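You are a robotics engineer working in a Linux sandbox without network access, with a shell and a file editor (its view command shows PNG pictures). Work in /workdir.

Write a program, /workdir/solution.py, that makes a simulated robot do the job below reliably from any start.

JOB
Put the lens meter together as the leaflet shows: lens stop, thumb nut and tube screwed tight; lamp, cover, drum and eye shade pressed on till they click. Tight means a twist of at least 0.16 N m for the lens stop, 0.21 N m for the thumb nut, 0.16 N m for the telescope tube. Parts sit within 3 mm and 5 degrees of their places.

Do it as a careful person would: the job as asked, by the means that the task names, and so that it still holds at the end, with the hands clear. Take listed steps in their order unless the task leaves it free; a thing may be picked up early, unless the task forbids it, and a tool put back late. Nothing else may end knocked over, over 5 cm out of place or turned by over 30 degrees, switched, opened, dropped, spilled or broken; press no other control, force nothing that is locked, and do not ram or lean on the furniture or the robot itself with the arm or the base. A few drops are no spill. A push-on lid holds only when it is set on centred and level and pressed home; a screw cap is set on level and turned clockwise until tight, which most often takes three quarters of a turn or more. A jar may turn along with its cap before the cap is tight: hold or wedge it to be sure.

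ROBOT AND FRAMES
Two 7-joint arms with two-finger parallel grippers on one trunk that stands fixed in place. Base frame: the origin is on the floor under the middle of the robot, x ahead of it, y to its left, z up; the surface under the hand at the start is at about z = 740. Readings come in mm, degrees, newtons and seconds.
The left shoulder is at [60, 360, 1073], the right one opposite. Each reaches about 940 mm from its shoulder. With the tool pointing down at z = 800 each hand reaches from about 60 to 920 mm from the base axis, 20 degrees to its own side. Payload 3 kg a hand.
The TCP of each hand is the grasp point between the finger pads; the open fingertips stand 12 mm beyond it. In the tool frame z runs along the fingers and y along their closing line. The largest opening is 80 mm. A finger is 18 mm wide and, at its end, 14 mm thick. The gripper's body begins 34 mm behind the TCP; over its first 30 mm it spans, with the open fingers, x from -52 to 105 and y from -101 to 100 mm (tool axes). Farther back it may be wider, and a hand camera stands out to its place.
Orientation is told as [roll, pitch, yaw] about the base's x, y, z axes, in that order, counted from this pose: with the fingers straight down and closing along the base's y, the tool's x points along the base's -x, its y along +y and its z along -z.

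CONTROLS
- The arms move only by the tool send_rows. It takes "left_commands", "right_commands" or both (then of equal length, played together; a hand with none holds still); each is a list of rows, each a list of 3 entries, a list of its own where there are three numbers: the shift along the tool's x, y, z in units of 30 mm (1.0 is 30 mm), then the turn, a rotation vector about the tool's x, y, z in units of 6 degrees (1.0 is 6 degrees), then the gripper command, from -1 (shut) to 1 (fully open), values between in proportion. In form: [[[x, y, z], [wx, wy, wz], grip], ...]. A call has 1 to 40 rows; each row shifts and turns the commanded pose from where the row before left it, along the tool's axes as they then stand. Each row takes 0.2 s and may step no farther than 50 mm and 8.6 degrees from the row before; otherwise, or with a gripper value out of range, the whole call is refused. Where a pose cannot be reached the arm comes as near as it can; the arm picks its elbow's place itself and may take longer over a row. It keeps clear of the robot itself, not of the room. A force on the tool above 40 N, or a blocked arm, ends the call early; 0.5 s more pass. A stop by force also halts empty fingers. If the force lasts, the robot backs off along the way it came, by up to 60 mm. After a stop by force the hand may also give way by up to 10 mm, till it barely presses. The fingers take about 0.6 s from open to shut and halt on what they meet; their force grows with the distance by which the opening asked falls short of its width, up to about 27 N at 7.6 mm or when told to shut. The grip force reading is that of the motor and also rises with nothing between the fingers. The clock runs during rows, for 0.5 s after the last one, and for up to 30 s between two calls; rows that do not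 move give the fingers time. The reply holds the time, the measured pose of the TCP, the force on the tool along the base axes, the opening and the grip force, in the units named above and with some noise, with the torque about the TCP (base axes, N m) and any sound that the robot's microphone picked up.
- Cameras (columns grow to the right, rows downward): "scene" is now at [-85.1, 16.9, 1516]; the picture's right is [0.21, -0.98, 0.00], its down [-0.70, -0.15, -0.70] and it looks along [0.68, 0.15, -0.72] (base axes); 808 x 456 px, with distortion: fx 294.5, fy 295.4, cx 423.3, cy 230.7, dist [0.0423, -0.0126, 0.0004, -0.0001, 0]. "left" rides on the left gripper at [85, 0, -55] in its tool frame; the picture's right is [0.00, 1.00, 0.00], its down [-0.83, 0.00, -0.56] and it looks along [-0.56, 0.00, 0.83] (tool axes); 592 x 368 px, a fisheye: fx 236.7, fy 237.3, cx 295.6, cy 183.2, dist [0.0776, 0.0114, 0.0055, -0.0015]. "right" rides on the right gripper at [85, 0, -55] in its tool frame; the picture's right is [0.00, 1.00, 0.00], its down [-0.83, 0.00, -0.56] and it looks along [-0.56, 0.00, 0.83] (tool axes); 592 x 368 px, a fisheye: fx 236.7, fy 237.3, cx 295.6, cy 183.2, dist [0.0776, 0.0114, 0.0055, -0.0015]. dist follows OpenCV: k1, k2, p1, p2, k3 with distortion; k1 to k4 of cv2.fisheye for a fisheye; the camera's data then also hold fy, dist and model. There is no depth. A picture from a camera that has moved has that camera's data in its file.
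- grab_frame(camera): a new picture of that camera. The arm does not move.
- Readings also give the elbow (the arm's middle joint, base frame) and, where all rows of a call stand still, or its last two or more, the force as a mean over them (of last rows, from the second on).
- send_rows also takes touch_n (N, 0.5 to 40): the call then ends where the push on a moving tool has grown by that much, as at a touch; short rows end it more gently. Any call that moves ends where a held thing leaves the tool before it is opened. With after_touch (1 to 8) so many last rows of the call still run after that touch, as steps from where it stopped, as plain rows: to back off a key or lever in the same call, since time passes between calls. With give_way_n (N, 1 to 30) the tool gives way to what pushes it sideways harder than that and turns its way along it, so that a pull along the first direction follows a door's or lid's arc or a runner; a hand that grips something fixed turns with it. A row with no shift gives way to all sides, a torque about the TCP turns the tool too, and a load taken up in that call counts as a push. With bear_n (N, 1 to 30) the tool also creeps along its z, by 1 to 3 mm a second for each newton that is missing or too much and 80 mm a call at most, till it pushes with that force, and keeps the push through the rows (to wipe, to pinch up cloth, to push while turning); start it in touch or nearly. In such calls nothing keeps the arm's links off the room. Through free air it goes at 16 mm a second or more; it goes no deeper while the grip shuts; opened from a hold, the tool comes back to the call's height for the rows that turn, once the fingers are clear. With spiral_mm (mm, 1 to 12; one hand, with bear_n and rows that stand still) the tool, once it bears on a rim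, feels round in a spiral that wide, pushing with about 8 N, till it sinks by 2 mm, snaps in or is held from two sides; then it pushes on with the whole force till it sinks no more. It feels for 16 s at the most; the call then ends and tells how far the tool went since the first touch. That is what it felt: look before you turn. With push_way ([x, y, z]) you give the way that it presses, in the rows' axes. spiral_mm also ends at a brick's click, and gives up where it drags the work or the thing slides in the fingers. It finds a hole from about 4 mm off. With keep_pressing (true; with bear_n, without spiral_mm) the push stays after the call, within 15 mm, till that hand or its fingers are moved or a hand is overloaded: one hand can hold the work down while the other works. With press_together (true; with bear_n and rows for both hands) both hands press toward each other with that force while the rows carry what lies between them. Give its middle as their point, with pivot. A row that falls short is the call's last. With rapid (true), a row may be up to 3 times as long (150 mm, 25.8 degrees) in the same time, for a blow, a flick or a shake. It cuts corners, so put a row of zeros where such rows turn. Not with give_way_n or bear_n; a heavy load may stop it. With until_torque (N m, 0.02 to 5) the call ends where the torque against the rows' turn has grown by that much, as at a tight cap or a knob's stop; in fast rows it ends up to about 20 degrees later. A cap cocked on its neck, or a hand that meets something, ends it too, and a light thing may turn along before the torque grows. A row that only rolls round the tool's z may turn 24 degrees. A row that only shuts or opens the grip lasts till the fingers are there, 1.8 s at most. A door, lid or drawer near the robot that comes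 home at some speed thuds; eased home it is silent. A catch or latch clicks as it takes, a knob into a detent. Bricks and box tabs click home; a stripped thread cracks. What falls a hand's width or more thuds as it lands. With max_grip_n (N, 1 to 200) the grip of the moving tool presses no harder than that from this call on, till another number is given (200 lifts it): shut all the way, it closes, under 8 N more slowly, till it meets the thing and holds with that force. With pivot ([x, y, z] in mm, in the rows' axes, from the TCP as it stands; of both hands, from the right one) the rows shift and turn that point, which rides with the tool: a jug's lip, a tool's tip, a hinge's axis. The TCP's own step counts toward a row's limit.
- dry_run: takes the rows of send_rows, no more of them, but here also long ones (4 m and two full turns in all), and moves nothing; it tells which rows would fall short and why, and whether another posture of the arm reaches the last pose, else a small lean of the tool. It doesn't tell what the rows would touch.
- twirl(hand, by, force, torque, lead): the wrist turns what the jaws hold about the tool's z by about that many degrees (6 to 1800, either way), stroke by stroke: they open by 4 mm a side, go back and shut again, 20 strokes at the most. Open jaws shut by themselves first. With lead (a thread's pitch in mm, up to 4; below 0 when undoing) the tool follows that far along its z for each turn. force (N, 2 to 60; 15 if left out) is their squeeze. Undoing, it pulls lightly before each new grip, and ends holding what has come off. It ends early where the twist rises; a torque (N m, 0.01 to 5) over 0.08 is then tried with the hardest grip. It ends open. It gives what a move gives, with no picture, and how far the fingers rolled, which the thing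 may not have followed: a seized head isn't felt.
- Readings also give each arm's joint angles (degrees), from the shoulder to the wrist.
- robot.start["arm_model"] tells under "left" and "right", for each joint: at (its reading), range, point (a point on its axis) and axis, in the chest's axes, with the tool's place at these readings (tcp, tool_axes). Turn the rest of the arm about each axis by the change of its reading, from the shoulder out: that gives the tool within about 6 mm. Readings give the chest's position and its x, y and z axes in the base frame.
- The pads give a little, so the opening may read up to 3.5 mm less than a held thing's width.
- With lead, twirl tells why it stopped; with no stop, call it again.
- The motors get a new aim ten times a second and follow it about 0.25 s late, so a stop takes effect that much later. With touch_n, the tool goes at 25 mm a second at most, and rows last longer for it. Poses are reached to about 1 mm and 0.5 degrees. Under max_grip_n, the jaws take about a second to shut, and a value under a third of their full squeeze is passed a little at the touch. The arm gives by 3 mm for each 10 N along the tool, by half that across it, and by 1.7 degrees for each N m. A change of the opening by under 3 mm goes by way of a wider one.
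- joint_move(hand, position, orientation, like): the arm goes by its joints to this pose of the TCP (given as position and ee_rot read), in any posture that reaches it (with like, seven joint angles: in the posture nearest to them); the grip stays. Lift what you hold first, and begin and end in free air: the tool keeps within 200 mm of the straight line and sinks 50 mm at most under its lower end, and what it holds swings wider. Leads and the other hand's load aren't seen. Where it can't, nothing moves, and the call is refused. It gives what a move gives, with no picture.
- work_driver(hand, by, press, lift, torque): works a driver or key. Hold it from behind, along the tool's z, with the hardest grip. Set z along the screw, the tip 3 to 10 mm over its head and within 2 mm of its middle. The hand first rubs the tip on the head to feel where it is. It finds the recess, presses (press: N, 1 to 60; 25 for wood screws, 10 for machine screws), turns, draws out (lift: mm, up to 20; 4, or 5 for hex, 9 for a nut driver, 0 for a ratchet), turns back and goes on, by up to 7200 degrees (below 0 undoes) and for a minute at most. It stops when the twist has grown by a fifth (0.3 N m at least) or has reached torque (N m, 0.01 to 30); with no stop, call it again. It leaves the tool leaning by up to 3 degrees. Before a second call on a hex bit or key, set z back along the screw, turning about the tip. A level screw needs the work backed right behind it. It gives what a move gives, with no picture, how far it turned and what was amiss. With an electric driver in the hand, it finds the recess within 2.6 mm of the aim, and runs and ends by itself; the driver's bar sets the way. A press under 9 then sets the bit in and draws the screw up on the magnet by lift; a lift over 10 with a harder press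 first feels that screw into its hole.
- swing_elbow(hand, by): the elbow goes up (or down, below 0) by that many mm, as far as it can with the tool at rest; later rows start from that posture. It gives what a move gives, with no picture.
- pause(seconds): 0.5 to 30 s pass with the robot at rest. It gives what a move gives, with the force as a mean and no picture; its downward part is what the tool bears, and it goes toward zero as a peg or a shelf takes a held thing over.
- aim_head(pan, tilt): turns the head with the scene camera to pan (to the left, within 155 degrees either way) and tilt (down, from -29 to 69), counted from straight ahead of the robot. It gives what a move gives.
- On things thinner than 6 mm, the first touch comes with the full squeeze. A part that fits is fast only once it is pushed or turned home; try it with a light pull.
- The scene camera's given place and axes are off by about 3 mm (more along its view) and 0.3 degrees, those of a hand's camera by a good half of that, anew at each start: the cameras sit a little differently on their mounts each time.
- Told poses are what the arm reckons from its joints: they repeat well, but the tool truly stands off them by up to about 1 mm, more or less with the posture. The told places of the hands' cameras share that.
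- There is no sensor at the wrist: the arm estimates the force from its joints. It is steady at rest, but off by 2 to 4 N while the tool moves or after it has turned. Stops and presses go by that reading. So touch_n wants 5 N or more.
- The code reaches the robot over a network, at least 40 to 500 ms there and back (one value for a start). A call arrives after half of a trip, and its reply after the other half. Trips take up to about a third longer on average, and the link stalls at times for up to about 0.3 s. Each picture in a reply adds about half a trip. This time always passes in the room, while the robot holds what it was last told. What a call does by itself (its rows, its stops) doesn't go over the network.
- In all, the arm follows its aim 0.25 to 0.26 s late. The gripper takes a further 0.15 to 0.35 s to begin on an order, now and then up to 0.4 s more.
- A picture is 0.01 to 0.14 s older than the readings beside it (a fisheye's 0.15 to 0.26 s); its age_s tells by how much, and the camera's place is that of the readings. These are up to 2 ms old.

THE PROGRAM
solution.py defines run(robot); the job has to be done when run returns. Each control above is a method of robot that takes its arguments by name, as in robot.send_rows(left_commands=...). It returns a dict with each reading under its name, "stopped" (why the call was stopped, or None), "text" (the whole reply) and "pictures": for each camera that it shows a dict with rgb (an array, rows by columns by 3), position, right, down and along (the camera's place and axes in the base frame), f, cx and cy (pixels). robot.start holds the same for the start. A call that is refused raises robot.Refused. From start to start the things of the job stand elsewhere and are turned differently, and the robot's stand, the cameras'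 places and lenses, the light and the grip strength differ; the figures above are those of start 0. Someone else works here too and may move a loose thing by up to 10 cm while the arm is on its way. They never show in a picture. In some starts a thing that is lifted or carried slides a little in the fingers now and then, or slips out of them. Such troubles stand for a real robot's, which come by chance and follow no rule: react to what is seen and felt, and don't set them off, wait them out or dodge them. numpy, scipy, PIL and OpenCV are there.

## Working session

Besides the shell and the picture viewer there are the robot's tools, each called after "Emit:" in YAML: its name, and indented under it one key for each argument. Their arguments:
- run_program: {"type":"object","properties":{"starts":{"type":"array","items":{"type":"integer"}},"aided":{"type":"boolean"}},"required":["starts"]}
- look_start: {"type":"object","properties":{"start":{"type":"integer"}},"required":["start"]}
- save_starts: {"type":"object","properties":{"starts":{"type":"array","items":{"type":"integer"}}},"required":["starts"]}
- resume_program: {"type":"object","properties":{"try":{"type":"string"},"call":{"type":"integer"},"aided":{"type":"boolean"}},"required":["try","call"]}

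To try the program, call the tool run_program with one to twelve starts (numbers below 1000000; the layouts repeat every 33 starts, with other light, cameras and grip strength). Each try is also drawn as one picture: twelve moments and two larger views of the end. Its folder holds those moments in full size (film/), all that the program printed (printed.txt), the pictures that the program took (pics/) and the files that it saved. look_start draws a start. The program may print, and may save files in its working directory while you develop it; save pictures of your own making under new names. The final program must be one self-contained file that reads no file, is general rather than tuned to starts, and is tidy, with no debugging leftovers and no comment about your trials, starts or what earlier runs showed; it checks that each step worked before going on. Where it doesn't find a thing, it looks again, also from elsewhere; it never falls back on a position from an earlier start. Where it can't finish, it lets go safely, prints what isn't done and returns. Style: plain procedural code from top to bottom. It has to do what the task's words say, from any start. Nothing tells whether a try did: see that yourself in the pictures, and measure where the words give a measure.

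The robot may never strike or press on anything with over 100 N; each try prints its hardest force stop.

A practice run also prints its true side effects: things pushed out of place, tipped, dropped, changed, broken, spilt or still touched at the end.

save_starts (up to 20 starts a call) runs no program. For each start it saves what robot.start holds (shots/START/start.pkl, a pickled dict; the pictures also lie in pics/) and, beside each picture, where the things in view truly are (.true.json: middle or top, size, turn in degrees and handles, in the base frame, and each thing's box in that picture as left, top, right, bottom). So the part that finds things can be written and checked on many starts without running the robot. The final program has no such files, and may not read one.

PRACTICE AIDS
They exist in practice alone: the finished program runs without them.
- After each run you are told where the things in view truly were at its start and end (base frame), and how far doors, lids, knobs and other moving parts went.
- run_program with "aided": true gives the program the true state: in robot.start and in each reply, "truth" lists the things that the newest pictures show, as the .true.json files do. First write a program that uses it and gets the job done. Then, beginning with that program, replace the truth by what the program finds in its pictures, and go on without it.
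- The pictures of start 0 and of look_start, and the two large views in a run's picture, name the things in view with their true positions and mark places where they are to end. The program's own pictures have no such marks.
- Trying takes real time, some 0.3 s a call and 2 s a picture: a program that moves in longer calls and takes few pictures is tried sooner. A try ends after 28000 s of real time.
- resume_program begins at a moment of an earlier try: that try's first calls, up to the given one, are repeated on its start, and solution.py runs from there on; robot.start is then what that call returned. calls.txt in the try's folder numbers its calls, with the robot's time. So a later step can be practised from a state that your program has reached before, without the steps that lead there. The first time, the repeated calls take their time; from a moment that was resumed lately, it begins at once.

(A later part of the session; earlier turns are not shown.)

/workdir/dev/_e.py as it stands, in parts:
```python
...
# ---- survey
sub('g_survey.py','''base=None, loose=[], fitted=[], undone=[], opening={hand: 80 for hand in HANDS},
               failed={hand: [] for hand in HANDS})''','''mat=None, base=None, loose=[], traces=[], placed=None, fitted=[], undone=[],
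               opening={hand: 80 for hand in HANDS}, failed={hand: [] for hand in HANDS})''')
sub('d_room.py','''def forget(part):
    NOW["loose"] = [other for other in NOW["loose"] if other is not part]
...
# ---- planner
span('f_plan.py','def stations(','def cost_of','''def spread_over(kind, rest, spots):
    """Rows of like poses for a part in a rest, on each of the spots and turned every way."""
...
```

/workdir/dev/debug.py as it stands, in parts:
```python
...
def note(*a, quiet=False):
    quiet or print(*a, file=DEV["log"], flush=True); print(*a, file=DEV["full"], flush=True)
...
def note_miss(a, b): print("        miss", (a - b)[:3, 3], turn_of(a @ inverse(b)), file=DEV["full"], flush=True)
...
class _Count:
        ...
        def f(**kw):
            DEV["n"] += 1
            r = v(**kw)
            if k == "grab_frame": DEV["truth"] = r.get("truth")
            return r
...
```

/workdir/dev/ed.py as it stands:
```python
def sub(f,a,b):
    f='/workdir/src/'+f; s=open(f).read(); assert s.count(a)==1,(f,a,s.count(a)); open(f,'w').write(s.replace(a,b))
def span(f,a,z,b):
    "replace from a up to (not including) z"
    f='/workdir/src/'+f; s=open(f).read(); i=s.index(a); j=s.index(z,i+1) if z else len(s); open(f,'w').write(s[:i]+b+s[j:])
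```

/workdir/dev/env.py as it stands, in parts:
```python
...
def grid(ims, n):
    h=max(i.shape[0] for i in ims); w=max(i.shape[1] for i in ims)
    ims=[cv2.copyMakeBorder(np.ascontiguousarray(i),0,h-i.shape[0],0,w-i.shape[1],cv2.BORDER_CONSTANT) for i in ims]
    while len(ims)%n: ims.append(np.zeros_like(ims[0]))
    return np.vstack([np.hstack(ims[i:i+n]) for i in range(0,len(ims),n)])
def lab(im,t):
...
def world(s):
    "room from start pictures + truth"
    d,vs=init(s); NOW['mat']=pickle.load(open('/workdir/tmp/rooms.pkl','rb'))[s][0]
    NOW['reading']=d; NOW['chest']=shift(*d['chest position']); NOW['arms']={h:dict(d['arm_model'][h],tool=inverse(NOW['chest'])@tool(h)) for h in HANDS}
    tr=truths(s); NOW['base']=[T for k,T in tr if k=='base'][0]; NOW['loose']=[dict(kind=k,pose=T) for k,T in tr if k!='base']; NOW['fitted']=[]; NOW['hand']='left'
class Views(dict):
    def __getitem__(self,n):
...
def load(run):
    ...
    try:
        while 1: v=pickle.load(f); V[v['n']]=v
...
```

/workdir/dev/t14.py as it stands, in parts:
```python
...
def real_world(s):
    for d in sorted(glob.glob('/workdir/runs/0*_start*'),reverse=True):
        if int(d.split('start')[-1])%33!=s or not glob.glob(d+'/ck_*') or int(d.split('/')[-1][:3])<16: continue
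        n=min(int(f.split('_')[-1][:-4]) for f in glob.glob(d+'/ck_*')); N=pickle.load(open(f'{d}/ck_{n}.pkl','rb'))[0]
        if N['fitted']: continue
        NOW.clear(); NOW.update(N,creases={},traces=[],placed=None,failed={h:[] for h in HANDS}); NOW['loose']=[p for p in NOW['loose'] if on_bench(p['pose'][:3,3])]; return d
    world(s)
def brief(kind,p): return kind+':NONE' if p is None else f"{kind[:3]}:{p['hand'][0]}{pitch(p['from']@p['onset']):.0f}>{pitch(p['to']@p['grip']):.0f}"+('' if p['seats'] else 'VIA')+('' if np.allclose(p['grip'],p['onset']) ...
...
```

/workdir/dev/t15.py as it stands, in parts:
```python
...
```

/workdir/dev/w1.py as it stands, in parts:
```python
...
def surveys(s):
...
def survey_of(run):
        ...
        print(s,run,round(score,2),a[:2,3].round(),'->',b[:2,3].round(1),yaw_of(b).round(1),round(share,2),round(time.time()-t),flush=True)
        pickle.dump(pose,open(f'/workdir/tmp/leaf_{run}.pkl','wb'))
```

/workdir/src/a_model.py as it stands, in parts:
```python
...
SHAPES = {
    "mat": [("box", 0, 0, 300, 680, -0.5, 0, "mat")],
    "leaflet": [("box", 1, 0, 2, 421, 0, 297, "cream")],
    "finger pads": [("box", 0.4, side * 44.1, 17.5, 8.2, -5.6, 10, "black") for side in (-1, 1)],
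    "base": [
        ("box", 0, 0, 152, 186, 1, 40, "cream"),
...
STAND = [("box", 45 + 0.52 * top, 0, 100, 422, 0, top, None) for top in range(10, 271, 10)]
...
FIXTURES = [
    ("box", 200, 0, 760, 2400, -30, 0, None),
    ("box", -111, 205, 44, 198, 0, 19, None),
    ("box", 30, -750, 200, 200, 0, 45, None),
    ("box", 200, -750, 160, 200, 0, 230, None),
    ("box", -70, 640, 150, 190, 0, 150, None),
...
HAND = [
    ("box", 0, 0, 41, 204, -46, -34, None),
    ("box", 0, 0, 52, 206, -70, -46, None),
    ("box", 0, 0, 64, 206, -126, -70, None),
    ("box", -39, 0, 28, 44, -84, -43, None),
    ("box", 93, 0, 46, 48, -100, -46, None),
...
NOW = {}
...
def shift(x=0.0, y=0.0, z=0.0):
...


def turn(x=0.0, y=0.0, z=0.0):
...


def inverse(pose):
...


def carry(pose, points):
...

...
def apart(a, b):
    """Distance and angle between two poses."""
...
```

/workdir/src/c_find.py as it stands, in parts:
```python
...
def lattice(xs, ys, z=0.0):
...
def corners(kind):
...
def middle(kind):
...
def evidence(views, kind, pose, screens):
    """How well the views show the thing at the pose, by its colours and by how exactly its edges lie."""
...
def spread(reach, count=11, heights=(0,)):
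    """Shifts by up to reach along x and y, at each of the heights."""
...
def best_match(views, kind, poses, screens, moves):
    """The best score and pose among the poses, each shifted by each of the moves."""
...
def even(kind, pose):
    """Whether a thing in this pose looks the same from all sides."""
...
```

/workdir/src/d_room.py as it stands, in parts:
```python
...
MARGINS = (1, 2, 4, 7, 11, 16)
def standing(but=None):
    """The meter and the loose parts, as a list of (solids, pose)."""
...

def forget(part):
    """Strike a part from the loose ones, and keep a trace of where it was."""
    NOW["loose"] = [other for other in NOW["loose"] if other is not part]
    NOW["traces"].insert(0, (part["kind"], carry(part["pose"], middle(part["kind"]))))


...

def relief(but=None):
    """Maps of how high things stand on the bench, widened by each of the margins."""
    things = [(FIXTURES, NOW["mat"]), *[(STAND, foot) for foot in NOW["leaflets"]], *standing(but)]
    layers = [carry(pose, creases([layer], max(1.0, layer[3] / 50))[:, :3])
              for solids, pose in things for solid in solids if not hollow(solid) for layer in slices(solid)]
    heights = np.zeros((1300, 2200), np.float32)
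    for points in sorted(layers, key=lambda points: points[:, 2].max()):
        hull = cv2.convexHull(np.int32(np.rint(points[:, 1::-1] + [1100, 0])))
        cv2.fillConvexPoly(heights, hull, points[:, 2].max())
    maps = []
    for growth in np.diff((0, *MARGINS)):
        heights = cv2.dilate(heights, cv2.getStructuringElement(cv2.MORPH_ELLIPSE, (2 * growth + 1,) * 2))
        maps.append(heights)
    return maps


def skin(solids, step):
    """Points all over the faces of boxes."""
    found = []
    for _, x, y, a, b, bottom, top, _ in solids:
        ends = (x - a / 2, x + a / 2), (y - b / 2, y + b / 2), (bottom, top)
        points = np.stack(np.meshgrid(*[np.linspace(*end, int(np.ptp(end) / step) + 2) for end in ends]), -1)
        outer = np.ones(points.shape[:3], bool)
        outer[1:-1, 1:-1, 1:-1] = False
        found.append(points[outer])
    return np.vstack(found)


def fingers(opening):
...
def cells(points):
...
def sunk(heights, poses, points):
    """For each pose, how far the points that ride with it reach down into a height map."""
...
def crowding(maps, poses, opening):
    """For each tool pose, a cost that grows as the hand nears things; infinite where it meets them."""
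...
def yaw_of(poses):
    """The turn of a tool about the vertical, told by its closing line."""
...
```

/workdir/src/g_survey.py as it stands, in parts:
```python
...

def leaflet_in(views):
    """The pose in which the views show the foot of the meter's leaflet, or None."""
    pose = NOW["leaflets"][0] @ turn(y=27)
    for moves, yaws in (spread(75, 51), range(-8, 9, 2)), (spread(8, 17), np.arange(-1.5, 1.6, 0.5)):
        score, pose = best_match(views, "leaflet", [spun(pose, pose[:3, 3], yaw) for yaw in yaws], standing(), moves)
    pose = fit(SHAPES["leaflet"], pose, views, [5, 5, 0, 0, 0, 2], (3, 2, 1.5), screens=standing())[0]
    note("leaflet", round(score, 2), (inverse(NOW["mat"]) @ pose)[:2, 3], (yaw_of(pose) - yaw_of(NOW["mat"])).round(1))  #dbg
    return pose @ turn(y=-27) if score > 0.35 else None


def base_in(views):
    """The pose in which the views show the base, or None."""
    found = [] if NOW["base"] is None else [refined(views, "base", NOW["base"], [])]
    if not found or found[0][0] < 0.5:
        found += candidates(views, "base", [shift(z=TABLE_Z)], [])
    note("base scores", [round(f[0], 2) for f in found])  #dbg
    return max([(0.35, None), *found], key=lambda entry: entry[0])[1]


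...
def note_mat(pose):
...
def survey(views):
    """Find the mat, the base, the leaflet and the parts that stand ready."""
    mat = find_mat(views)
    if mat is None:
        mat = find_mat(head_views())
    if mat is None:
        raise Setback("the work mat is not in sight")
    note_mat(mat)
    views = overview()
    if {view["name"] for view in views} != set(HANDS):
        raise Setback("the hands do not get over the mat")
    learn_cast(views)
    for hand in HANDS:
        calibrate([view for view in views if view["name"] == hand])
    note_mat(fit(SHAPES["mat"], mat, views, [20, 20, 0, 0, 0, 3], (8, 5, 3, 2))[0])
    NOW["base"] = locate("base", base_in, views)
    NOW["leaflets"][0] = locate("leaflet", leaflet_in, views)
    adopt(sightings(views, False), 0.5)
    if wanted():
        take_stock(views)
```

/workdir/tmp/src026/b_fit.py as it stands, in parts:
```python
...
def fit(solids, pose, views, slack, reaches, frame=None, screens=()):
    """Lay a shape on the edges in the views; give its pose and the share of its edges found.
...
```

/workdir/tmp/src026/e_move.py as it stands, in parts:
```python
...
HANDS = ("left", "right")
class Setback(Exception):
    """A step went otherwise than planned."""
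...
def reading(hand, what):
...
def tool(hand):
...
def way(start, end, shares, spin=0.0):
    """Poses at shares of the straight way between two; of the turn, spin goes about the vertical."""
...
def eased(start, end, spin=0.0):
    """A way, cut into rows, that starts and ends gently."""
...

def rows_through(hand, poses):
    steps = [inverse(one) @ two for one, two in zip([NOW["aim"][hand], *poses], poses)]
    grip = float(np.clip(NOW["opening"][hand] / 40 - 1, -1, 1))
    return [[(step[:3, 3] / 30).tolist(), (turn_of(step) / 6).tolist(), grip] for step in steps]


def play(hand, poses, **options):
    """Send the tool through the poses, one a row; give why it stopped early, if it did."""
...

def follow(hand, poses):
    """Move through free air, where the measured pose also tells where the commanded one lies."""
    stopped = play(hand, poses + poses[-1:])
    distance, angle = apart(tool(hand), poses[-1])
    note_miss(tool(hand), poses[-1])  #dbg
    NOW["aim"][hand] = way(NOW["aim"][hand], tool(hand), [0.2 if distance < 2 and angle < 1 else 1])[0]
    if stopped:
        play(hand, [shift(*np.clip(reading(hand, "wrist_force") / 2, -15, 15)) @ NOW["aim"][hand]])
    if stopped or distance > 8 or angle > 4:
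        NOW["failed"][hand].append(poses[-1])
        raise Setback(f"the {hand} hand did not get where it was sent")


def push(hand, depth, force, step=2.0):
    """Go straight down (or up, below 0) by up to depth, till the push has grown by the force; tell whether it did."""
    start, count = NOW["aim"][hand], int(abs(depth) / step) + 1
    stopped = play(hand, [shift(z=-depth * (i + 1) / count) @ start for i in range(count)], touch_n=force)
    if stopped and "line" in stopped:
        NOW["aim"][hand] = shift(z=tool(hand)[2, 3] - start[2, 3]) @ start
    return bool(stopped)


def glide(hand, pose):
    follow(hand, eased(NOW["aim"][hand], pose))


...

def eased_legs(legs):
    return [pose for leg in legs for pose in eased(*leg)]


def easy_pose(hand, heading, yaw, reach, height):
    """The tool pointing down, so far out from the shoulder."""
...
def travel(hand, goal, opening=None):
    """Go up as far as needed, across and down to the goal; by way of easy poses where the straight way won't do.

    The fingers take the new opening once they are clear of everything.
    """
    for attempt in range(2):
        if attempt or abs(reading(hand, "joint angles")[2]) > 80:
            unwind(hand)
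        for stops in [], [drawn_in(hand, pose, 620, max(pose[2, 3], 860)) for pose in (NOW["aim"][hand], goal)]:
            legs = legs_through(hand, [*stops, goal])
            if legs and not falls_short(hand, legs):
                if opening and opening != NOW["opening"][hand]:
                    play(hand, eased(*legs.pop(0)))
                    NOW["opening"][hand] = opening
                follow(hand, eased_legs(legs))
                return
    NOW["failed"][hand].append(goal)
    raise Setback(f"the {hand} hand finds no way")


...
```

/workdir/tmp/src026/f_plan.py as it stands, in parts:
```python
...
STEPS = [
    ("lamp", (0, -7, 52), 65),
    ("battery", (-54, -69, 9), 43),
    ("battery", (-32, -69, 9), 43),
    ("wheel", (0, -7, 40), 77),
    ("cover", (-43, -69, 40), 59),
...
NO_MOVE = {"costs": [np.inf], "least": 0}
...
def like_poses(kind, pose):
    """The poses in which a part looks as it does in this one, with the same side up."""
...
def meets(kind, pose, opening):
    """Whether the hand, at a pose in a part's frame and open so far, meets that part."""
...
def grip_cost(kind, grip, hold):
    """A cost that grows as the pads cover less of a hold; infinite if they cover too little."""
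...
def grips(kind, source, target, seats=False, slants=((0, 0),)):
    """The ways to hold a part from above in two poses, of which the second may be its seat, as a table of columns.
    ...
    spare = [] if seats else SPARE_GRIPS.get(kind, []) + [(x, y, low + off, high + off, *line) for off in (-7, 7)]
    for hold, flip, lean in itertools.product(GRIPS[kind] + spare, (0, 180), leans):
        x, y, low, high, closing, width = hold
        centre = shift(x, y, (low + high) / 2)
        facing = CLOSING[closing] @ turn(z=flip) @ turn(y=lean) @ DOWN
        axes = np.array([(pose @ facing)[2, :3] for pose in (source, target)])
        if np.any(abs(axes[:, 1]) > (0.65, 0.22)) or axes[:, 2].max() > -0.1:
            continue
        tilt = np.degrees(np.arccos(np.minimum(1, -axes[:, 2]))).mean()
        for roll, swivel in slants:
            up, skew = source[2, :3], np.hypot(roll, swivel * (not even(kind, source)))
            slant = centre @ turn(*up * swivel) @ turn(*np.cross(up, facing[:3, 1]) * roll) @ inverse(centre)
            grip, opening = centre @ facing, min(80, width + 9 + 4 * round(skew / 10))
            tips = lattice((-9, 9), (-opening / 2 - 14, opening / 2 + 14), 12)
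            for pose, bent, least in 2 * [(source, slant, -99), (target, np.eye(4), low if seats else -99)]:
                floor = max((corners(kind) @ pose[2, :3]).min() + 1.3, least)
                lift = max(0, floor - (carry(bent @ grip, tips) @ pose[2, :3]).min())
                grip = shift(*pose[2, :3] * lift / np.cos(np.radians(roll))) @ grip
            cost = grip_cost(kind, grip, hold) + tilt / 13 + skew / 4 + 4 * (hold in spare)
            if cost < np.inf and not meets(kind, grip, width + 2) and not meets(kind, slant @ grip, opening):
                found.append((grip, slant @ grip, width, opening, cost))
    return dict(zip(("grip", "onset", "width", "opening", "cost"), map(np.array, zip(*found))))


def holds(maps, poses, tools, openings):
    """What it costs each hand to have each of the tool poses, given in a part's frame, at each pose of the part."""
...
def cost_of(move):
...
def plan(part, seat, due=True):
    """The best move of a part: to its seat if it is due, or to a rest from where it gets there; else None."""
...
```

```bash
cd /workdir/dev && python - <<'E'
from ed import *
span('g_survey.py','def leaflet_in(views):','def base_in(views):','''def leaflet_in(views):
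    """The pose in which the views show the foot of the meter's leaflet, or None."""
    poses = [NOW["leaflets"][0] @ turn(z=yaw) @ turn(y=27) for yaw in range(-8, 9, 2)]
    score, pose = best_match(views, "leaflet", poses, standing(), spread(75, 51))
    fits = [fit(SHAPES["leaflet"], shift(*NOW["mat"][:3, 0] * back) @ pose, views, [5, 5, 0, 0, 0, 2],
                (4, 3, 3, 2, 2, 1.5, 1.5), screens=standing()) for back in range(-12, 13, 2)]
    pose = max(fits, key=lambda entry: entry[1])[0]
    note("leaflet", round(score, 2), (inverse(NOW["mat"]) @ pose)[:2, 3], (yaw_of(pose) - yaw_of(NOW["mat"])).round(1))  #dbg
    return pose @ turn(y=-27) if score > 0.35 else None


''')
sub('g_survey.py','(8, 5, 3, 2))[0])','(12, 8, 8, 5, 5, 3, 2, 2))[0])')
E
cat > w2.py <<'E'
from w1 import *
out={}
for s in map(int,sys.argv[1:]):
    for run in surveys(s)[:3]:
        vs=survey_of(run); M=NOW['mat']; t=time.time(); NOW['loose']=[]
        M2,sh=fit(SHAPES['mat'],M,vs,[20,20,0,0,0,3],(12,8,8,5,5,3,2,2))
        note_mat(M2); pose=leaflet_in(vs); b=inverse(M2)@pose
        sc=evidence(vs,'leaflet',pose@turn(y=27),standing())
        print(s,run.replace('_start','_'),round(sc,2),b[:2,3].round().astype(int),yaw_of(b).round(1),'mat',yaw_of(M).round(1),yaw_of(M2).round(1),(M2-M)[:2,3].round().astype(int),round(time.time()-t),flush=True)
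        pickle.dump(pose,open(f'/workdir/tmp/leaf_{run}.pkl','wb'))
E
export OMP_NUM_THREADS=1; (python w2.py $(seq 0 16) > ../tmp/w2a.txt 2>&1 &) ; python w2.py $(seq 17 32) > ../tmp/w2b.txt 2>&1; sleep 20; cat ../tmp/w2a.txt ../tmp/w2b.txt
```

```text
0 026_99 0.76 [ 181 -171] 0.3 mat 0.0 0.0 [0 0] 2
0 023_33 0.74 [ 181 -171] 0.3 mat -0.1 -0.1 [0 0] 2
0 016_0 0.66 [ 178 -171] 0.3 mat 0.0 0.0 [0 0] 2
1 023_34 0.62 [ 176 -151] -1.2 mat 0.1 0.1 [0 0] 2
1 016_1 0.66 [ 176 -151] -1.2 mat 0.0 0.0 [0 0] 2
2 024_68 0.69 [ 181 -171] 0.5 mat -0.1 -0.1 [0 0] 2
2 019_2 0.72 [ 180 -171] 0.2 mat 0.0 0.0 [0 0] 2
2 018_2 0.72 [ 180 -172] 0.1 mat 0.0 0.1 [0 0] 2
3 024_69 0.76 [ 181 -171] 0.3 mat -0.1 -0.1 [0 0] 2
3 019_3 0.71 [ 179 -171] 0.2 mat 0.1 0.1 [0 0] 2
3 018_3 0.74 [ 179 -170] 0.1 mat 0.1 0.1 [0 0] 2
4 024_70 0.75 [ 161 -188] -2.9 mat 0.0 0.0 [0 0] 2
4 022_4 0.69 [ 163 -187] -2.6 mat 0.0 -0.0 [0 0] 2
4 020_4 0.69 [ 162 -188] -2.7 mat 0.1 0.0 [0 0] 2
5 023_38 0.73 [ 180 -171] 0.4 mat 0.1 0.1 [0 0] 2
5 016_5 0.73 [ 181 -171] 0.2 mat -0.0 -0.0 [0 0] 2
6 023_39 0.71 [ 160 -188] 1.3 mat -0.1 -0.0 [0 0] 2
6 016_6 0.73 [ 161 -187] 1.4 mat 0.0 0.0 [0 0] 2
7 023_40 0.74 [ 180 -172] 0.0 mat -0.1 -0.1 [0 0] 2
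7 018_7 0.74 [ 180 -172] -0.1 mat 0.1 0.1 [0 0] 2
8 023_41 0.74 [ 180 -171] 0.1 mat 0.2 0.3 [0 0] 2
8 016_8 0.74 [ 180 -171] 0.2 mat 0.1 0.1 [0 0] 2
9 023_42 0.72 [ 180 -171] 0.4 mat -0.1 -0.1 [0 0] 2
9 019_9 0.67 [ 181 -171] 0.2 mat -0.1 -0.1 [0 0] 2
9 016_9 0.65 [ 180 -171] 0.2 mat -0.1 -0.2 [0 0] 2
10 023_43 0.65 [ 163 -158] -0.4 mat -0.1 -0.0 [0 0] 2
10 016_10 0.68 [ 154 -155] 0.2 mat 0.1 0.0 [-1  0] 2
11 026_110 0.72 [ 180 -172] -0.1 mat -0.4 -0.4 [0 0] 2
11 024_77 0.71 [ 180 -171] 0.4 mat -0.0 -0.0 [0 0] 2
11 020_11 0.76 [ 181 -171] 0.1 mat -0.2 -0.2 [0 0] 2
12 024_78 0.66 [ 181 -157] 0.9 mat -0.1 -0.1 [0 0] 2
12 020_12 0.72 [ 181 -158] 0.8 mat -0.1 -0.1 [0 0] 2
12 019_12 0.69 [ 180 -158] 0.7 mat -0.1 -0.1 [0 0] 2
13 023_46 0.66 [ 181 -171] 0.1 mat -0.0 -0.0 [0 0] 2
13 018_13 0.73 [ 180 -171] 0.0 mat -0.1 -0.1 [0 0] 2
14 026_113 0.76 [ 181 -171] 0.1 mat -0.0 -0.0 [0 0] 2
14 024_80 0.72 [ 180 -171] 0.3 mat 0.1 0.1 [0 0] 2
14 022_14 0.65 [ 180 -171] 0.5 mat 0.1 0.0 [0 0] 2
15 023_48 0.72 [ 182 -111] -0.1 mat 0.0 0.0 [0 0] 2
15 018_15 0.73 [ 182 -111] -0.0 mat 0.0 0.0 [0 0] 2
16 023_49 0.66 [ 180 -171] 0.4 mat -0.0 -0.1 [0 0] 2
16 018_16 0.72 [ 179 -172] 0.3 mat -0.0 -0.0 [0 0] 2
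17 024_83 0.68 [ 180 -171] 0.2 mat -0.0 -0.0 [0 0] 2
17 022_17 0.71 [ 181 -170] 0.3 mat -0.0 -0.1 [0 0] 2
17 019_17 0.74 [ 181 -170] 0.1 mat 0.1 0.1 [0 0] 2
18 026_117 0.62 [ 179 -170] 0.6 mat 0.2 0.2 [0 0] 2
18 023_51 0.71 [ 181 -171] 0.3 mat -0.1 -0.0 [0 0] 2
18 018_18 0.74 [ 181 -171] 0.4 mat -0.0 -0.0 [0 0] 2
19 024_85 0.69 [ 163 -205] -0.8 mat 0.1 0.0 [0 0] 2
19 022_19 0.73 [ 162 -205] -0.9 mat -0.1 -0.1 [0 0] 2
19 019_19 0.73 [ 162 -205] -0.9 mat -0.1 -0.1 [0 0] 2
20 026_119 0.64 [ 182 -172] 0.8 mat -0.2 -0.2 [0 0] 2
20 022_20 0.66 [ 177 -172] 0.2 mat 0.1 0.1 [0 0] 2
20 020_20 0.63 [ 181 -172] 0.0 mat 0.1 0.1 [0 0] 2
21 026_120 0.74 [ 180 -171] 0.3 mat 0.1 0.1 [0 0] 2
21 024_87 0.74 [ 180 -171] 0.1 mat 0.0 0.0 [0 0] 2
21 020_21 0.72 [ 181 -171] 0.1 mat -0.1 -0.1 [0 0] 2
22 026_121 0.72 [ 168 -169] 3.7 mat -0.2 -0.2 [0 0] 2
22 019_22 0.76 [ 169 -168] 3.6 mat -0.0 -0.0 [0 0] 2
23 020_23 0.76 [ 141 -191] 0.2 mat -1.1 -0.1 [2 0] 2
24 020_24 0.74 [ 179 -170] -0.2 mat -0.1 -0.1 [0 0] 2
25 026_124 0.8 [ 181 -171] 0.2 mat 0.1 0.1 [0 0] 2
25 024_91 0.65 [ 181 -171] 0.5 mat 0.1 0.1 [0 0] 2
25 020_25 0.72 [ 182 -171] -0.2 mat 0.0 0.0 [0 0] 2
26 022_26 0.63 [ 177 -171] 0.5 mat -0.1 -0.1 [0 0] 2
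26 020_26 0.65 [ 181 -170] 0.2 mat -0.1 -0.1 [0 0] 2
27 026_126 0.72 [ 163 -153] -1.3 mat 0.1 0.1 [0 0] 2
27 020_27 0.75 [ 164 -153] -1.5 mat -0.1 0.0 [0 0] 2
28 026_127 0.68 [ 178 -185] -1.0 mat -0.1 -0.1 [0 0] 2
28 019_28 0.64 [ 178 -186] -0.7 mat 0.0 0.1 [0 0] 2
29 026_128 0.68 [ 179 -145] 0.4 mat 0.1 0.1 [0 0] 2
29 024_95 0.72 [ 177 -145] 0.2 mat 0.0 0.0 [0 0] 2
29 016_29 0.74 [ 179 -145] 0.4 mat -0.1 -0.1 [0 0] 2
30 026_129 0.68 [ 168 -198] 2.3 mat -0.0 -0.0 [0 0] 2
30 024_96 0.72 [ 168 -198] 1.7 mat -0.0 0.0 [0 0] 2
30 016_30 0.72 [ 168 -197] 1.7 mat -0.1 -0.1 [0 0] 2
31 020_31 0.72 [ 162 -210] 0.8 mat 0.1 0.1 [0 0] 2
31 019_31 0.74 [ 162 -210] 0.8 mat 0.1 0.1 [0 0] 2
32 020_32 0.73 [ 172 -152] -1.1 mat -0.1 -0.1 [0 0] 2
```

```bash
cd /workdir/dev && cat > _t.py <<'E'
from w1 import *
rel={}
for s in range(33):
    run=surveys(s)[0]; n=min(int(f.split('_')[-1][:-4]) for f in glob.glob(f'/workdir/runs/{run}/ck_*'))
    N=pickle.load(open(f'/workdir/runs/{run}/ck_{n}.pkl','rb'))[0]
    rel[s]=inverse(N['mat'])@pickle.load(open(f'/workdir/tmp/leaf_{run}.pkl','rb'))
pickle.dump(rel,open('/workdir/tmp/leafrel.pkl','wb'))
E
python _t.py; cat >> env.py <<'E'
    if 'leaflets' not in pickle.load(open(f'{d}/ck_{k}.pkl','rb'))[0]: fix_leaf(int(d.split('start')[-1]))
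def fix_leaf(s):
    note_mat(NOW['mat']); NOW['leaflets'][0]=NOW['mat']@pickle.load(open('/workdir/tmp/leafrel.pkl','rb'))[s%33]
E
python - <<'E'
import re
s=open('env.py').read()
s=s.replace("NOW['fitted']=[]; NOW['hand']='left'\n","NOW['fitted']=[]; NOW['hand']='left'; fix_leaf(s)\n")
open('env.py','w').write(s)
s=open('t14.py').read()
s=s.replace("failed={h:[] for h in HANDS}); NOW['loose']","failed={h:[] for h in HANDS}); 'leaflets' in N or fix_leaf(s); NOW['loose']")
open('t14.py','w').write(s)
E
export OMP_NUM_THREADS=1; (python t15.py $(seq 0 16) > ../tmp/w2a.txt 2>&1 &) ; python t15.py $(seq 17 32) > ../tmp/w2b.txt 2>&1; sleep 5; cat ../tmp/w2a.txt ../tmp/w2b.txt
```

```text
0  13 s 
1  13 s 
2  11 s 
3  12 s 
4  11 s 
5  15 s 
6  17 s 
7  13 s 
8  13 s 
9  14 s 
10  15 s 
11 pin:l-58>-58VIA[-0. -0. 25.](21) 56 s 
12  12 s 
13  13 s 
14 pad:l24>24VIA[-8. -0.  0.](19) 16 s 
15  11 s 
16  12 s 
17  12 s 
18 arm:r8>8VIA[-7. 31. 24.](28) 12 s 
19  11 s 
20  12 s 
21 bat:r24>24VIA[16.  0.  0.](22) dru:l-41>-41(14) 47 s 
22 arm:r8>8VIA[ 2. -8. 25.](17) 14 s 
23  11 s 
24  38 s 
25 pin:r0>-0VIA[-31.  -7.  24.](25) 43 s 
26  12 s 
27  11 s 
28 tab:l-24>-24(15) 11 s 
29 tab:l16>16VIA[-16.   3. -25.](22) 44 s 
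30 tab:l-0>-0VIA[-16.   3. -25.](20) 16 s 
31  13 s 
32  13 s 
```

```bash
cd /workdir/dev && cat > top.py <<'E'
from t14 import *
def upto(s,kind,n=0):
    real_world(s)
    for k,seat,entry in STEPS:
        c=[p for p in NOW['loose'] if p['kind']==k]
        if k==kind:
            if len(c)>1:
                c.sort(key=lambda p:cost_of(plan(p,seat) or NO_MOVE))
            else: return c[0],seat
        NOW['loose']=[q for q in NOW['loose'] if q is not c[0]]; NOW['fitted'].append((k,seat))
def topview(part,tools=[],tag='',R=170,z=1.6,ghosts=[]):
    H=relief()[0]; c=carry(part['pose'],middle(part['kind'])); i,j=cells(c)
    sub=H[i-R:i+R,j-R:j+R]; im=cv2.applyColorMap(np.uint8(np.sqrt(np.clip((sub-738)/170,0,1))*255),cv2.COLORMAP_TURBO); im[sub<700]=0
    im=cv2.resize(im,None,fx=z,fy=z,interpolation=cv2.INTER_NEAREST)
    def poly(pts,col):
        q=np.int32((pts[:,1::-1]-c[1::-1]+R)*z); cv2.polylines(im,[cv2.convexHull(q)],True,col,1)
    poly(carry(part['pose'],corners(part['kind'])),(255,0,255))
    for g in ghosts: poly(carry(g,corners(part['kind'])),(0,255,255))
    for T,o in tools:
        for sol in HAND[:1]+HAND[4:5]: poly(carry(T,skin([sol],20)),(255,255,255))
        f=fingers(o); f=f[f[:,2]>1]
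        for sd in(-1,1): poly(carry(T,f[f[:,1]*sd>0]),(0,0,255))
    return lab(im[::-1,::-1],tag)
HARD=[(11,'pin'),(14,'pad'),(18,'arm'),(21,'battery'),(21,'drum'),(22,'arm'),(25,'pin'),(28,'table'),(29,'table'),(30,'table')]
def hard():
    f='/workdir/tmp/hard.pkl'
    if not os.path.exists(f):
        o=[]
        for s,k in HARD:
            part,seat=upto(s,k); o.append(pickle.dumps((s,part,seat,{a:b for a,b in NOW.items() if a not in('creases','robot')})))
        pickle.dump(o,open(f,'wb'))
    for b in pickle.load(open(f,'rb')):
        s,part,seat,N=pickle.loads(b); NOW.clear(); NOW.update(N,creases={}); yield s,part,seat
if __name__=='__main__':
    ims=[]
    for s,part,seat in hard():
        p=plan(part,seat); ims.append(topview(part,[(p['from']@p['onset'],p['opening'])],f"{s} {brief(part['kind'],p)} {part['pose'][:2,3].round()}",z=1.4))
    cv2.imwrite('/workdir/tmp/a.png',grid(ims,4))
E
OMP_NUM_THREADS=1 python top.py
```

```text
(no output)
```

View /workdir/tmp/a.png

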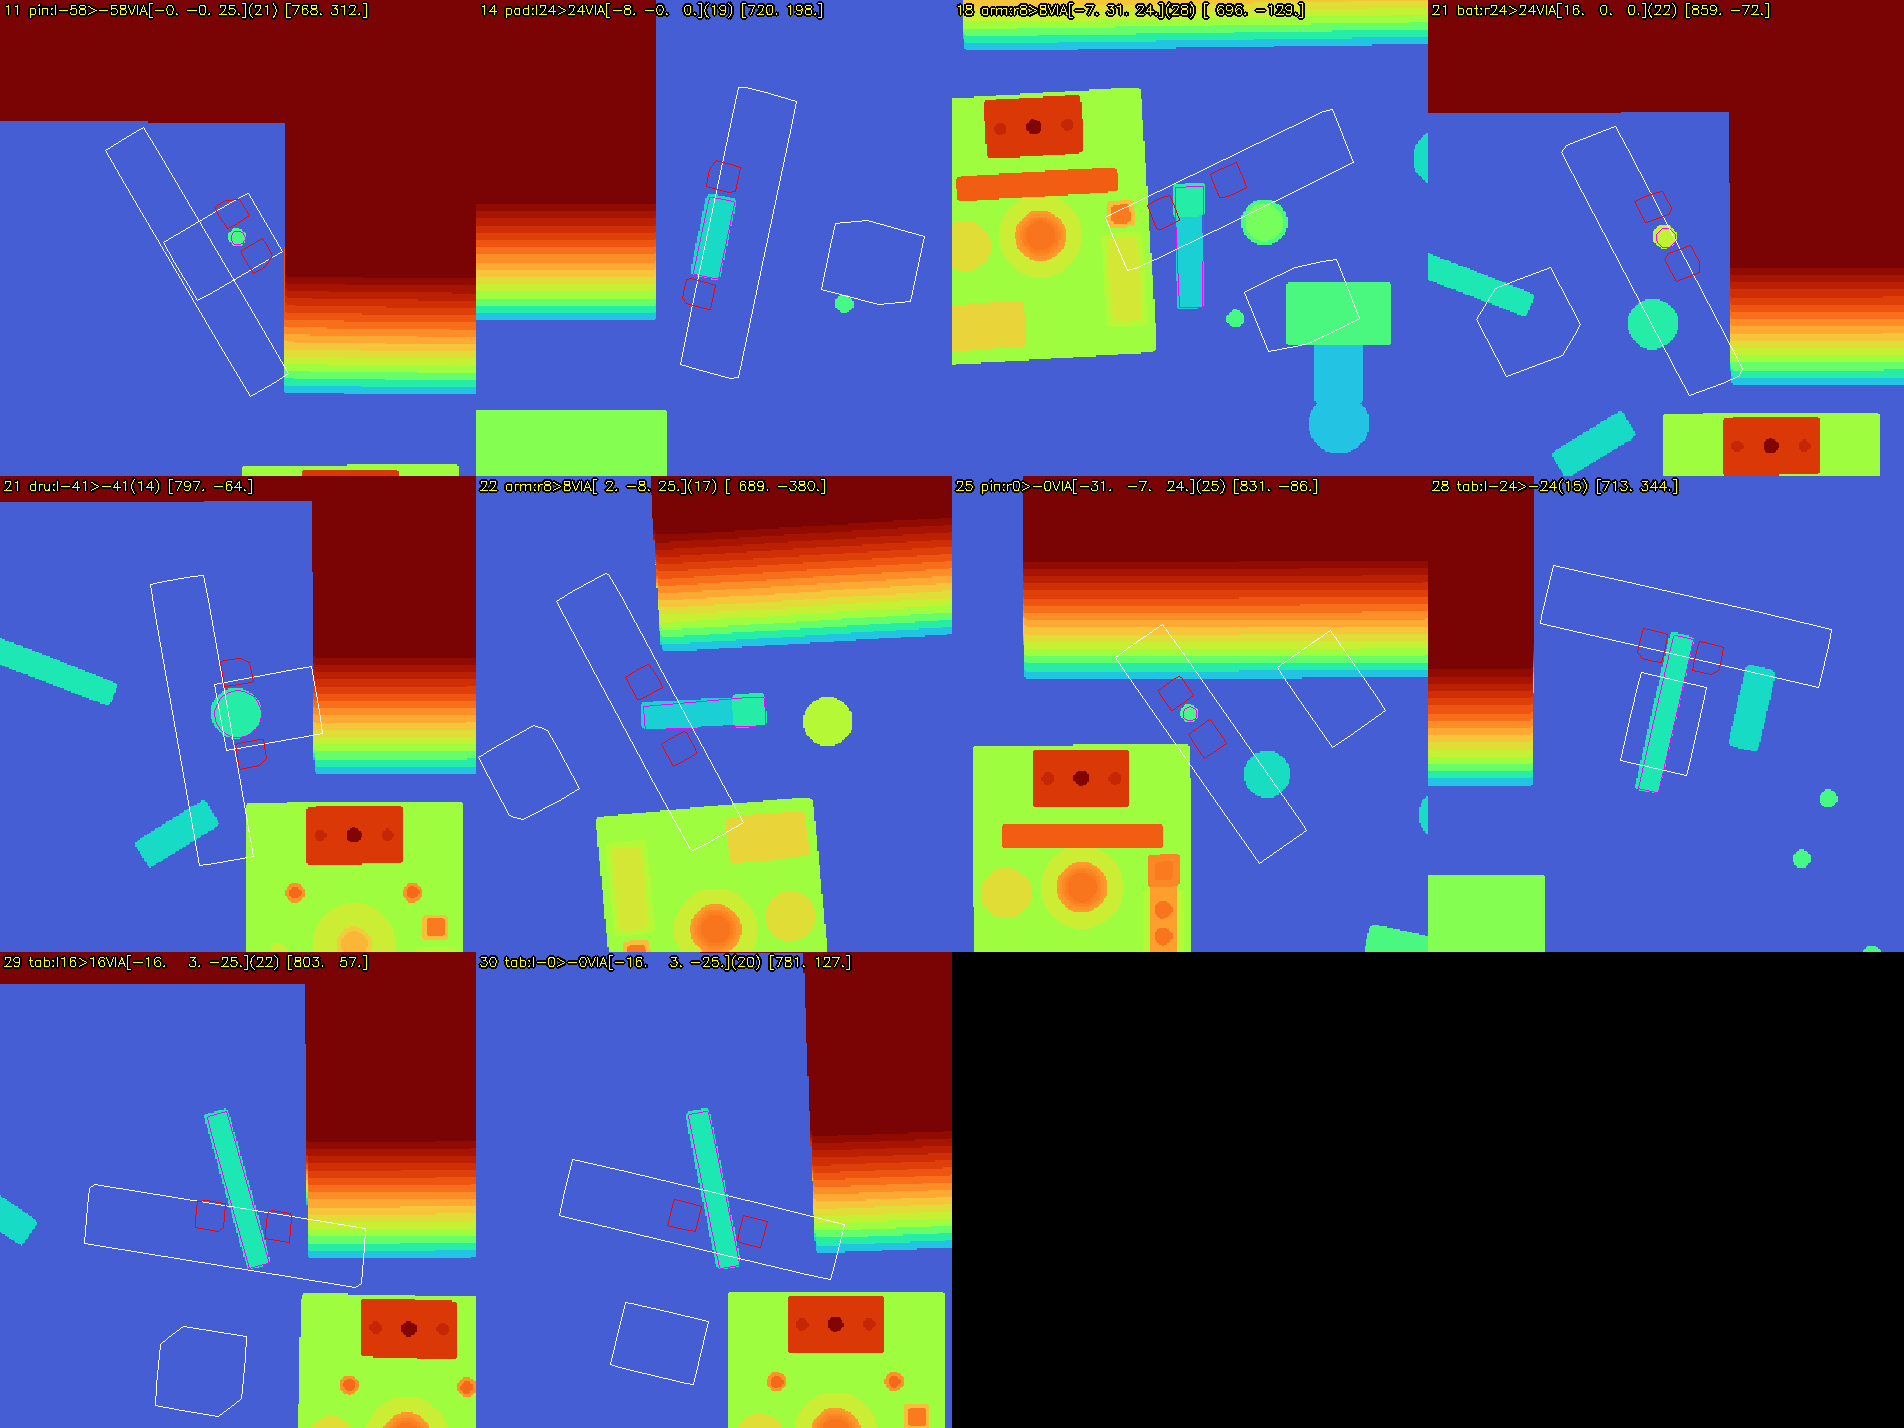

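```bash
cd /workdir/dev && grep -h -A7 '^arm #' ../runs/023_start51/log.txt | head -20; cat > _t.py <<'E'
from top import *
for s,part,seat in hard():
    if s!=18: continue
    kind='arm'; maps=relief(but=part); here=like_poses(kind,part['pose'])[None]; there=like_poses(kind,NOW['base']@shift(*seat))[None]
    for seats in (True,False):
        c=grips(kind,here[0,0],there[0,0],seats)
        a=holds(maps,here,c['onset'],c['opening']); b=holds(maps,there,c['grip'],c['width']+6)
        for i,g in enumerate(c['grip']):
            if abs(g[1,1])>0.9: print(seats,g[:3,3].round(1),g[:3,0].round(2),c['cost'][i].round(1),a[:,i].ravel().round(1),b[:,i].ravel().round(1),crowding(maps,here[0]@g,29))
E
OMP_NUM_THREADS=1 python _t.py
```

```text
arm #303 t=616.9 right pitch 16->16 yaw 90->40 w20 cost 10.4  VIA [684.79 164.12]
  above 0.87 [0.62 0.88]
  near 0.84 [-0.53  0.01]
  width 19.7 off [ 0.68 -1.12  0.28] [0.05 0.2  0.16]
arm #320 t=658.4 left pitch -0->-0 yaw -50->2 w16 cost 0.8  
  above 0.88 [-1.76  1.02]
  near 0.88 [-0.2 -0.2]
  width 15.1 off [-0.1  -0.73 -0.54] [-0.1  -0.1   0.12]
  in hand 0.81 [ 0.12 -0.05  0.21] 0.3 15.1
  base 0.83 [-0.11 -0.38  0.26] [0.13 0.01 0.17]
  down [ 0.2   0.06 -0.02] [-0.9 -0.2  3.6]  
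  seated 0.74 0.74 0.93 [0.  0.  0.5]
True [-0.  -0.  25.2] [-1.  0.  0.] 2.5 [inf inf] [inf inf] [inf]
True [-0.  -0.  26.3] [-0.99  0.    0.14] 3.5 [inf inf] [inf inf] [inf]
True [-0.  -0.  27.2] [-0.96  0.    0.28] 4.4 [inf inf] [inf inf] [inf]
True [-0.  -0.  27.8] [-0.91  0.    0.41] 5.0 [inf inf] [inf inf] [inf]
True [-0.  -0.  28.1] [-0.85  0.    0.53] 5.3 [inf 2.3] [inf inf] [1.65]
True [-0.  -0.  28.2] [-0.75  0.    0.66] 6.3 [inf inf] [inf inf] [inf]
True [-0.  -0.  27.9] [-0.66  0.    0.75] 7.5 [inf inf] [inf inf] [inf]
True [-0.  -0.  25.2] [-0.28  0.    0.96] 9.4 [inf inf] [inf inf] [inf]
True [-0.  -0.  23.8] [-0.14  0.    0.99] 9.5 [inf inf] [inf inf] [inf]
True [-0.  -0.  23.8] [-0.14  0.   -0.99] 9.5 [inf inf] [inf inf] [inf]
True [-0.  -0.  25.2] [-0.28  0.   -0.96] 9.4 [inf inf] [inf inf] [inf]
True [-0.  -0.  27.9] [-0.66  0.   -0.75] 7.5 [inf inf] [inf inf] [inf]
True [-0.  -0.  28.2] [-0.75  0.   -0.66] 6.3 [inf inf] [inf inf] [inf]
True [-0.  -0.  28.1] [-0.85  0.   -0.53] 5.3 [inf inf] [inf inf] [inf]
True [-0.  -0.  27.8] [-0.91  0.   -0.41] 5.0 [inf inf] [inf inf] [inf]
True [-0.  -0.  27.2] [-0.96  0.   -0.28] 4.4 [inf inf] [inf inf] [inf]
True [-0.  -0.  26.3] [-0.99  0.   -0.14] 3.5 [inf inf] [inf inf] [inf]
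True [-0.  -0.  25.2] [ 1. -0.  0.] 2.5 [inf inf] [inf inf] [inf]
True [-0.  -0.  26.3] [ 0.99 -0.    0.14] 3.5 [inf inf] [inf inf] [inf]
True [-0.  -0.  27.2] [ 0.96 -0.    0.28] 4.4 [inf inf] [inf inf] [inf]
True [-0.  -0.  27.8] [ 0.91 -0.    0.41] 5.0 [inf inf] [inf inf] [inf]
True [-0.  -0.  28.1] [ 0.85 -0.    0.53] 5.3 [inf inf] [inf inf] [inf]
True [-0.  -0.  28.2] [ 0.75 -0.    0.66] 6.3 [inf inf] [inf inf] [inf]
True [-0.  -0.  27.9] [ 0.66 -0.    0.75] 7.5 [inf inf] [inf inf] [inf]
True [-0.  -0.  25.2] [ 0.28 -0.    0.96] 9.4 [inf inf] [inf inf] [inf]
True [-0.  -0.  23.8] [ 0.14 -0.    0.99] 9.5 [inf inf] [inf inf] [inf]
True [-0.  -0.  23.8] [ 0.14 -0.   -0.99] 9.5 [inf inf] [inf inf] [inf]
True [-0.  -0.  25.2] [ 0.28 -0.   -0.96] 9.4 [inf inf] [inf inf] [inf]
True [-0.  -0.  27.9] [ 0.66 -0.   -0.75] 7.5 [inf inf] [inf inf] [inf]
True [-0.  -0.  28.2] [ 0.75 -0.   -0.66] 6.3 [inf inf] [inf inf] [inf]
True [-0.  -0.  28.1] [ 0.85 -0.   -0.53] 5.3 [inf 2.5] [inf inf] [1.65]
True [-0.  -0.  27.8] [ 0.91 -0.   -0.41] 5.0 [inf 0.9] [inf inf] [0.25]
True [-0.  -0.  27.2] [ 0.96 -0.   -0.28] 4.4 [inf  5.] [inf inf] [4.6]
True [-0.  -0.  26.3] [ 0.99 -0.   -0.14] 3.5 [inf inf] [inf inf] [inf]
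```

```bash
cd /workdir/dev && python - <<'E'
from ed import *
span('f_plan.py','        for roll, swivel in slants:','    return dict(zip(("grip", "onset"','''        for roll, swivel in slants:
            up, skew = source[2, :3], np.hypot(roll, swivel * (not even(kind, source)))
            slant = centre @ turn(*up * swivel) @ turn(*np.cross(up, facing[:3, 1]) * roll) @ inverse(centre)
            grip, opening = centre @ facing, min(80, width + 9 + 4 * round(skew / 10))
            tips = lattice((-9, 9), (-opening / 2 - 14, opening / 2 + 14), 12)
            for pose, bent, least in 2 * [(source, slant, -99), (target, np.eye(4), low if shallow else -99)]:
                floor = max((corners(kind) @ pose[2, :3]).min() + 1.3, least)
                lift = max(0, floor - (carry(bent @ grip, tips) @ pose[2, :3]).min())
                grip = shift(*pose[2, :3] * lift / np.cos(np.radians(roll))) @ grip
            upper_finger = grip @ shift(z=-width / 2 * np.sin(np.radians(abs(roll))))
            cost = grip_cost(kind, upper_finger, hold) + tilt / 13 + skew / 4 + 4 * (hold in spare)
            if cost < np.inf and not meets(kind, grip, width + 2) and not meets(kind, slant @ grip, opening):
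                found.append((grip, slant @ grip, width, opening, cost))
''')
sub('f_plan.py','''axes[:, 2]))).mean()
''','''axes[:, 2]))).mean()
        shallow = seats or (target[2, 2] > 0.99 and meets(kind, centre @ facing, width + 2))
''')
sub('d_room.py','''def relief(but=None):
    """Maps of how high things stand on the bench, widened by each of the margins."""
    things = [(FIXTURES, NOW["mat"]), *[(STAND, foot) for foot in NOW["leaflets"]], *standing(but)]
''','''def height_maps(things):
    """Maps of how high things stand, widened by each of the margins."""
''')
sub('d_room.py','''def skin(solids, step):''','''def relief(but=None):
    return height_maps(fittings() + standing(but))


def skin(solids, step):''')
sub('d_room.py','''def forget(part):''','''def fittings():
    """The bench and all on it that is no part of the meter, likewise."""
    return [] if NOW["mat"] is None else [(FIXTURES, NOW["mat"]), *[(STAND, foot) for foot in NOW["leaflets"]]]


def forget(part):''')
span('e_move.py','def follow(hand, poses):','def push(hand','''def follow(hand, legs):
    """Move along legs through free air, at the end slowly and by feel where the hand's body nears a fitting.

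    In free air the measured pose also tells where the commanded one lies.
    """
    start, end, _ = legs[-1]
    path = way(start, end, np.linspace(0, 1, 60))
    tight = path[sunk(height_maps(fittings())[3], path, skin(HAND, 7)) > -MARGINS[3]]
    halt = tight[0] if len(tight) else end
    stopped = play(hand, eased_legs([*legs[:-1], (start, halt, 0)]) + [halt])
    if len(tight) and not stopped:
        note("  by feel", round(apart(halt, end)[0]))  #dbg
        stopped = play(hand, eased(halt, end) + [end], touch_n=12)
    distance, angle = apart(tool(hand), end)
    note_miss(tool(hand), end)  #dbg
    NOW["aim"][hand] = way(NOW["aim"][hand], tool(hand), [0.2 if distance < 2 and angle < 1 else 1])[0]
    if stopped:
        play(hand, [shift(*np.clip(reading(hand, "wrist_force") / 2, -15, 15)) @ NOW["aim"][hand]])
    if stopped or distance > 8 or angle > 4:
        NOW["failed"][hand].append(end)
        raise Setback(f"the {hand} hand did not get where it was sent")


''')
sub('e_move.py','''    follow(hand, eased(NOW["aim"][hand], pose))''','''    follow(hand, [(NOW["aim"][hand], pose, 0)])''')
sub('e_move.py','''follow(hand, eased_legs(legs))''','''follow(hand, legs)''')
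sub('e_move.py','''def eased_legs(legs):
    return [pose for leg in legs for pose in eased(*leg)]


''','')
sub('e_move.py','''def rows_through(hand, poses):''','''def eased_legs(legs):
    return [pose for leg in legs for pose in eased(*leg)]


def rows_through(hand, poses):''')
E
grep -n "follow(" ../src/*; cat u7.py; cat u6.py
```

```text
../src/e_move.py:80:def follow(hand, legs):
../src/e_move.py:113:    follow(hand, [(NOW["aim"][hand], pose, 0)])
../src/e_move.py:208:                follow(hand, legs)
"""u7.py SEED COUNT: turn-over routes at random layouts/steps"""
from t14 import *
def case(seed):
    rng=np.random.default_rng(seed); s=int(rng.integers(33)); real_world(s); j=int(rng.integers(len(STEPS)))
    for kind,seat,e in STEPS[:j+1]:
        c=[p for p in NOW['loose'] if p['kind']==kind]
        if not c: return None
        NOW['loose']=[q for q in NOW['loose'] if q is not c[0]]; NOW['fitted'].append((kind,seat))
    NOW['fitted'].pop(); R=rests(kind); r=int(rng.integers(1,len(R))); H=relief()[0]
    while 1:
        P=shift(*c[0]['pose'][:2,3]+rng.normal(0,40,2),740)@turn(z=rng.uniform(0,360))@R[r]; h=H[cells(carry(P,corners(kind)))]
        if h.max()<741 and h.min()>739: break
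    p=dict(kind=kind,pose=P); NOW['loose'].append(p); return s,p,seat
if __name__=='__main__':
  for seed in (range(int(sys.argv[1]),int(sys.argv[1])+int(sys.argv[2])) if sys.argv[1]!='ids' else map(int,sys.argv[2:])):
    c=case(seed)
    if not c: continue
    s,p,seat=c; t=time.time(); k=p['kind']; m=plan(p,seat); mid=carry(p['pose'],middle(k))
    print(seed,s,brief(k,m),'mat',carry(inverse(NOW['mat']),mid).round(),'base',carry(inverse(NOW['base']),mid).round(),'up',p['pose'][2,:3],NOW['mat'][:2,3].round(),round(time.time()-t),flush=True)
"""u6.py ids : plan with the neighbours taken away"""
from u5 import *
for i in map(int,sys.argv[1:]):
    c=U[i]; p=setup(c); k=c['kind']; seat=next(s[1] for s in STEPS if s[0]==k)
    near=[(q['kind'],round(apart(q['pose'],p['pose'])[0])) for q in NOW['loose'] if q is not p and apart(q['pose'],p['pose'])[0]<70]
    NOW['loose']=[q for q in NOW['loose'] if q is p or apart(q['pose'],p['pose'])[0]>110]
    m=plan(p,seat); mid=carry(p['pose'],middle(k))
    print(i,brief(k,m),'mat',carry(inverse(NOW['mat']),mid).round(),'base',carry(inverse(NOW['base']),mid).round(),'axis',(inverse(NOW['base'])@p['pose'])[:3,2],near,flush=True)
```

```bash
cd /workdir/dev; export OMP_NUM_THREADS=1; (python t15.py $(seq 0 18) > ../tmp/w2a.txt 2>&1 &) ; python t15.py $(seq 19 32) > ../tmp/w2b.txt 2>&1; sleep 15; cat ../tmp/w2a.txt ../tmp/w2b.txt | grep :
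```

```text
5 arm:r0>-0VIA(7)[w20 hit -1.2] 16 s 
6 arm:r8>8VIA(8)[w20 hit -1.2] 19 s 
11 arm:r0>-0VIA(7)[w20 hit -1.2] pin:l-58>-58VIA[-0. -0. 25.](21) 65 s 
12 arm:r0>-0VIA(6)[w20 hit -1.2] 15 s 
14 pad:l-49>-49VIA(25) 19 s 
18 arm:r24>24VIA(10)[w20 hit -1.2] 13 s 
20 arm:r0>-0VIA(6)[w20 hit -1.2] 13 s 
21 bat:r24>24VIA[16.  0.  0.](22) dru:l-41>-41(14) 68 s 
22 arm:r-8>-8VIA(14)[w20 hit -1.2] 16 s 
25 arm:r-0>-0VIA(6)[w20 hit -1.2] pin:r0>-0VIA[-31.  -7.  24.](26) 51 s 
28 tab:l-24>-24(15) 13 s 
29 tab:l16>16VIA[-16.   3. -25.](23) arm:r0>-0VIA(6)[w20 hit -1.2] 47 s 
30 tab:l-0>-0VIA[-16.   3. -25.](21) 17 s 
```

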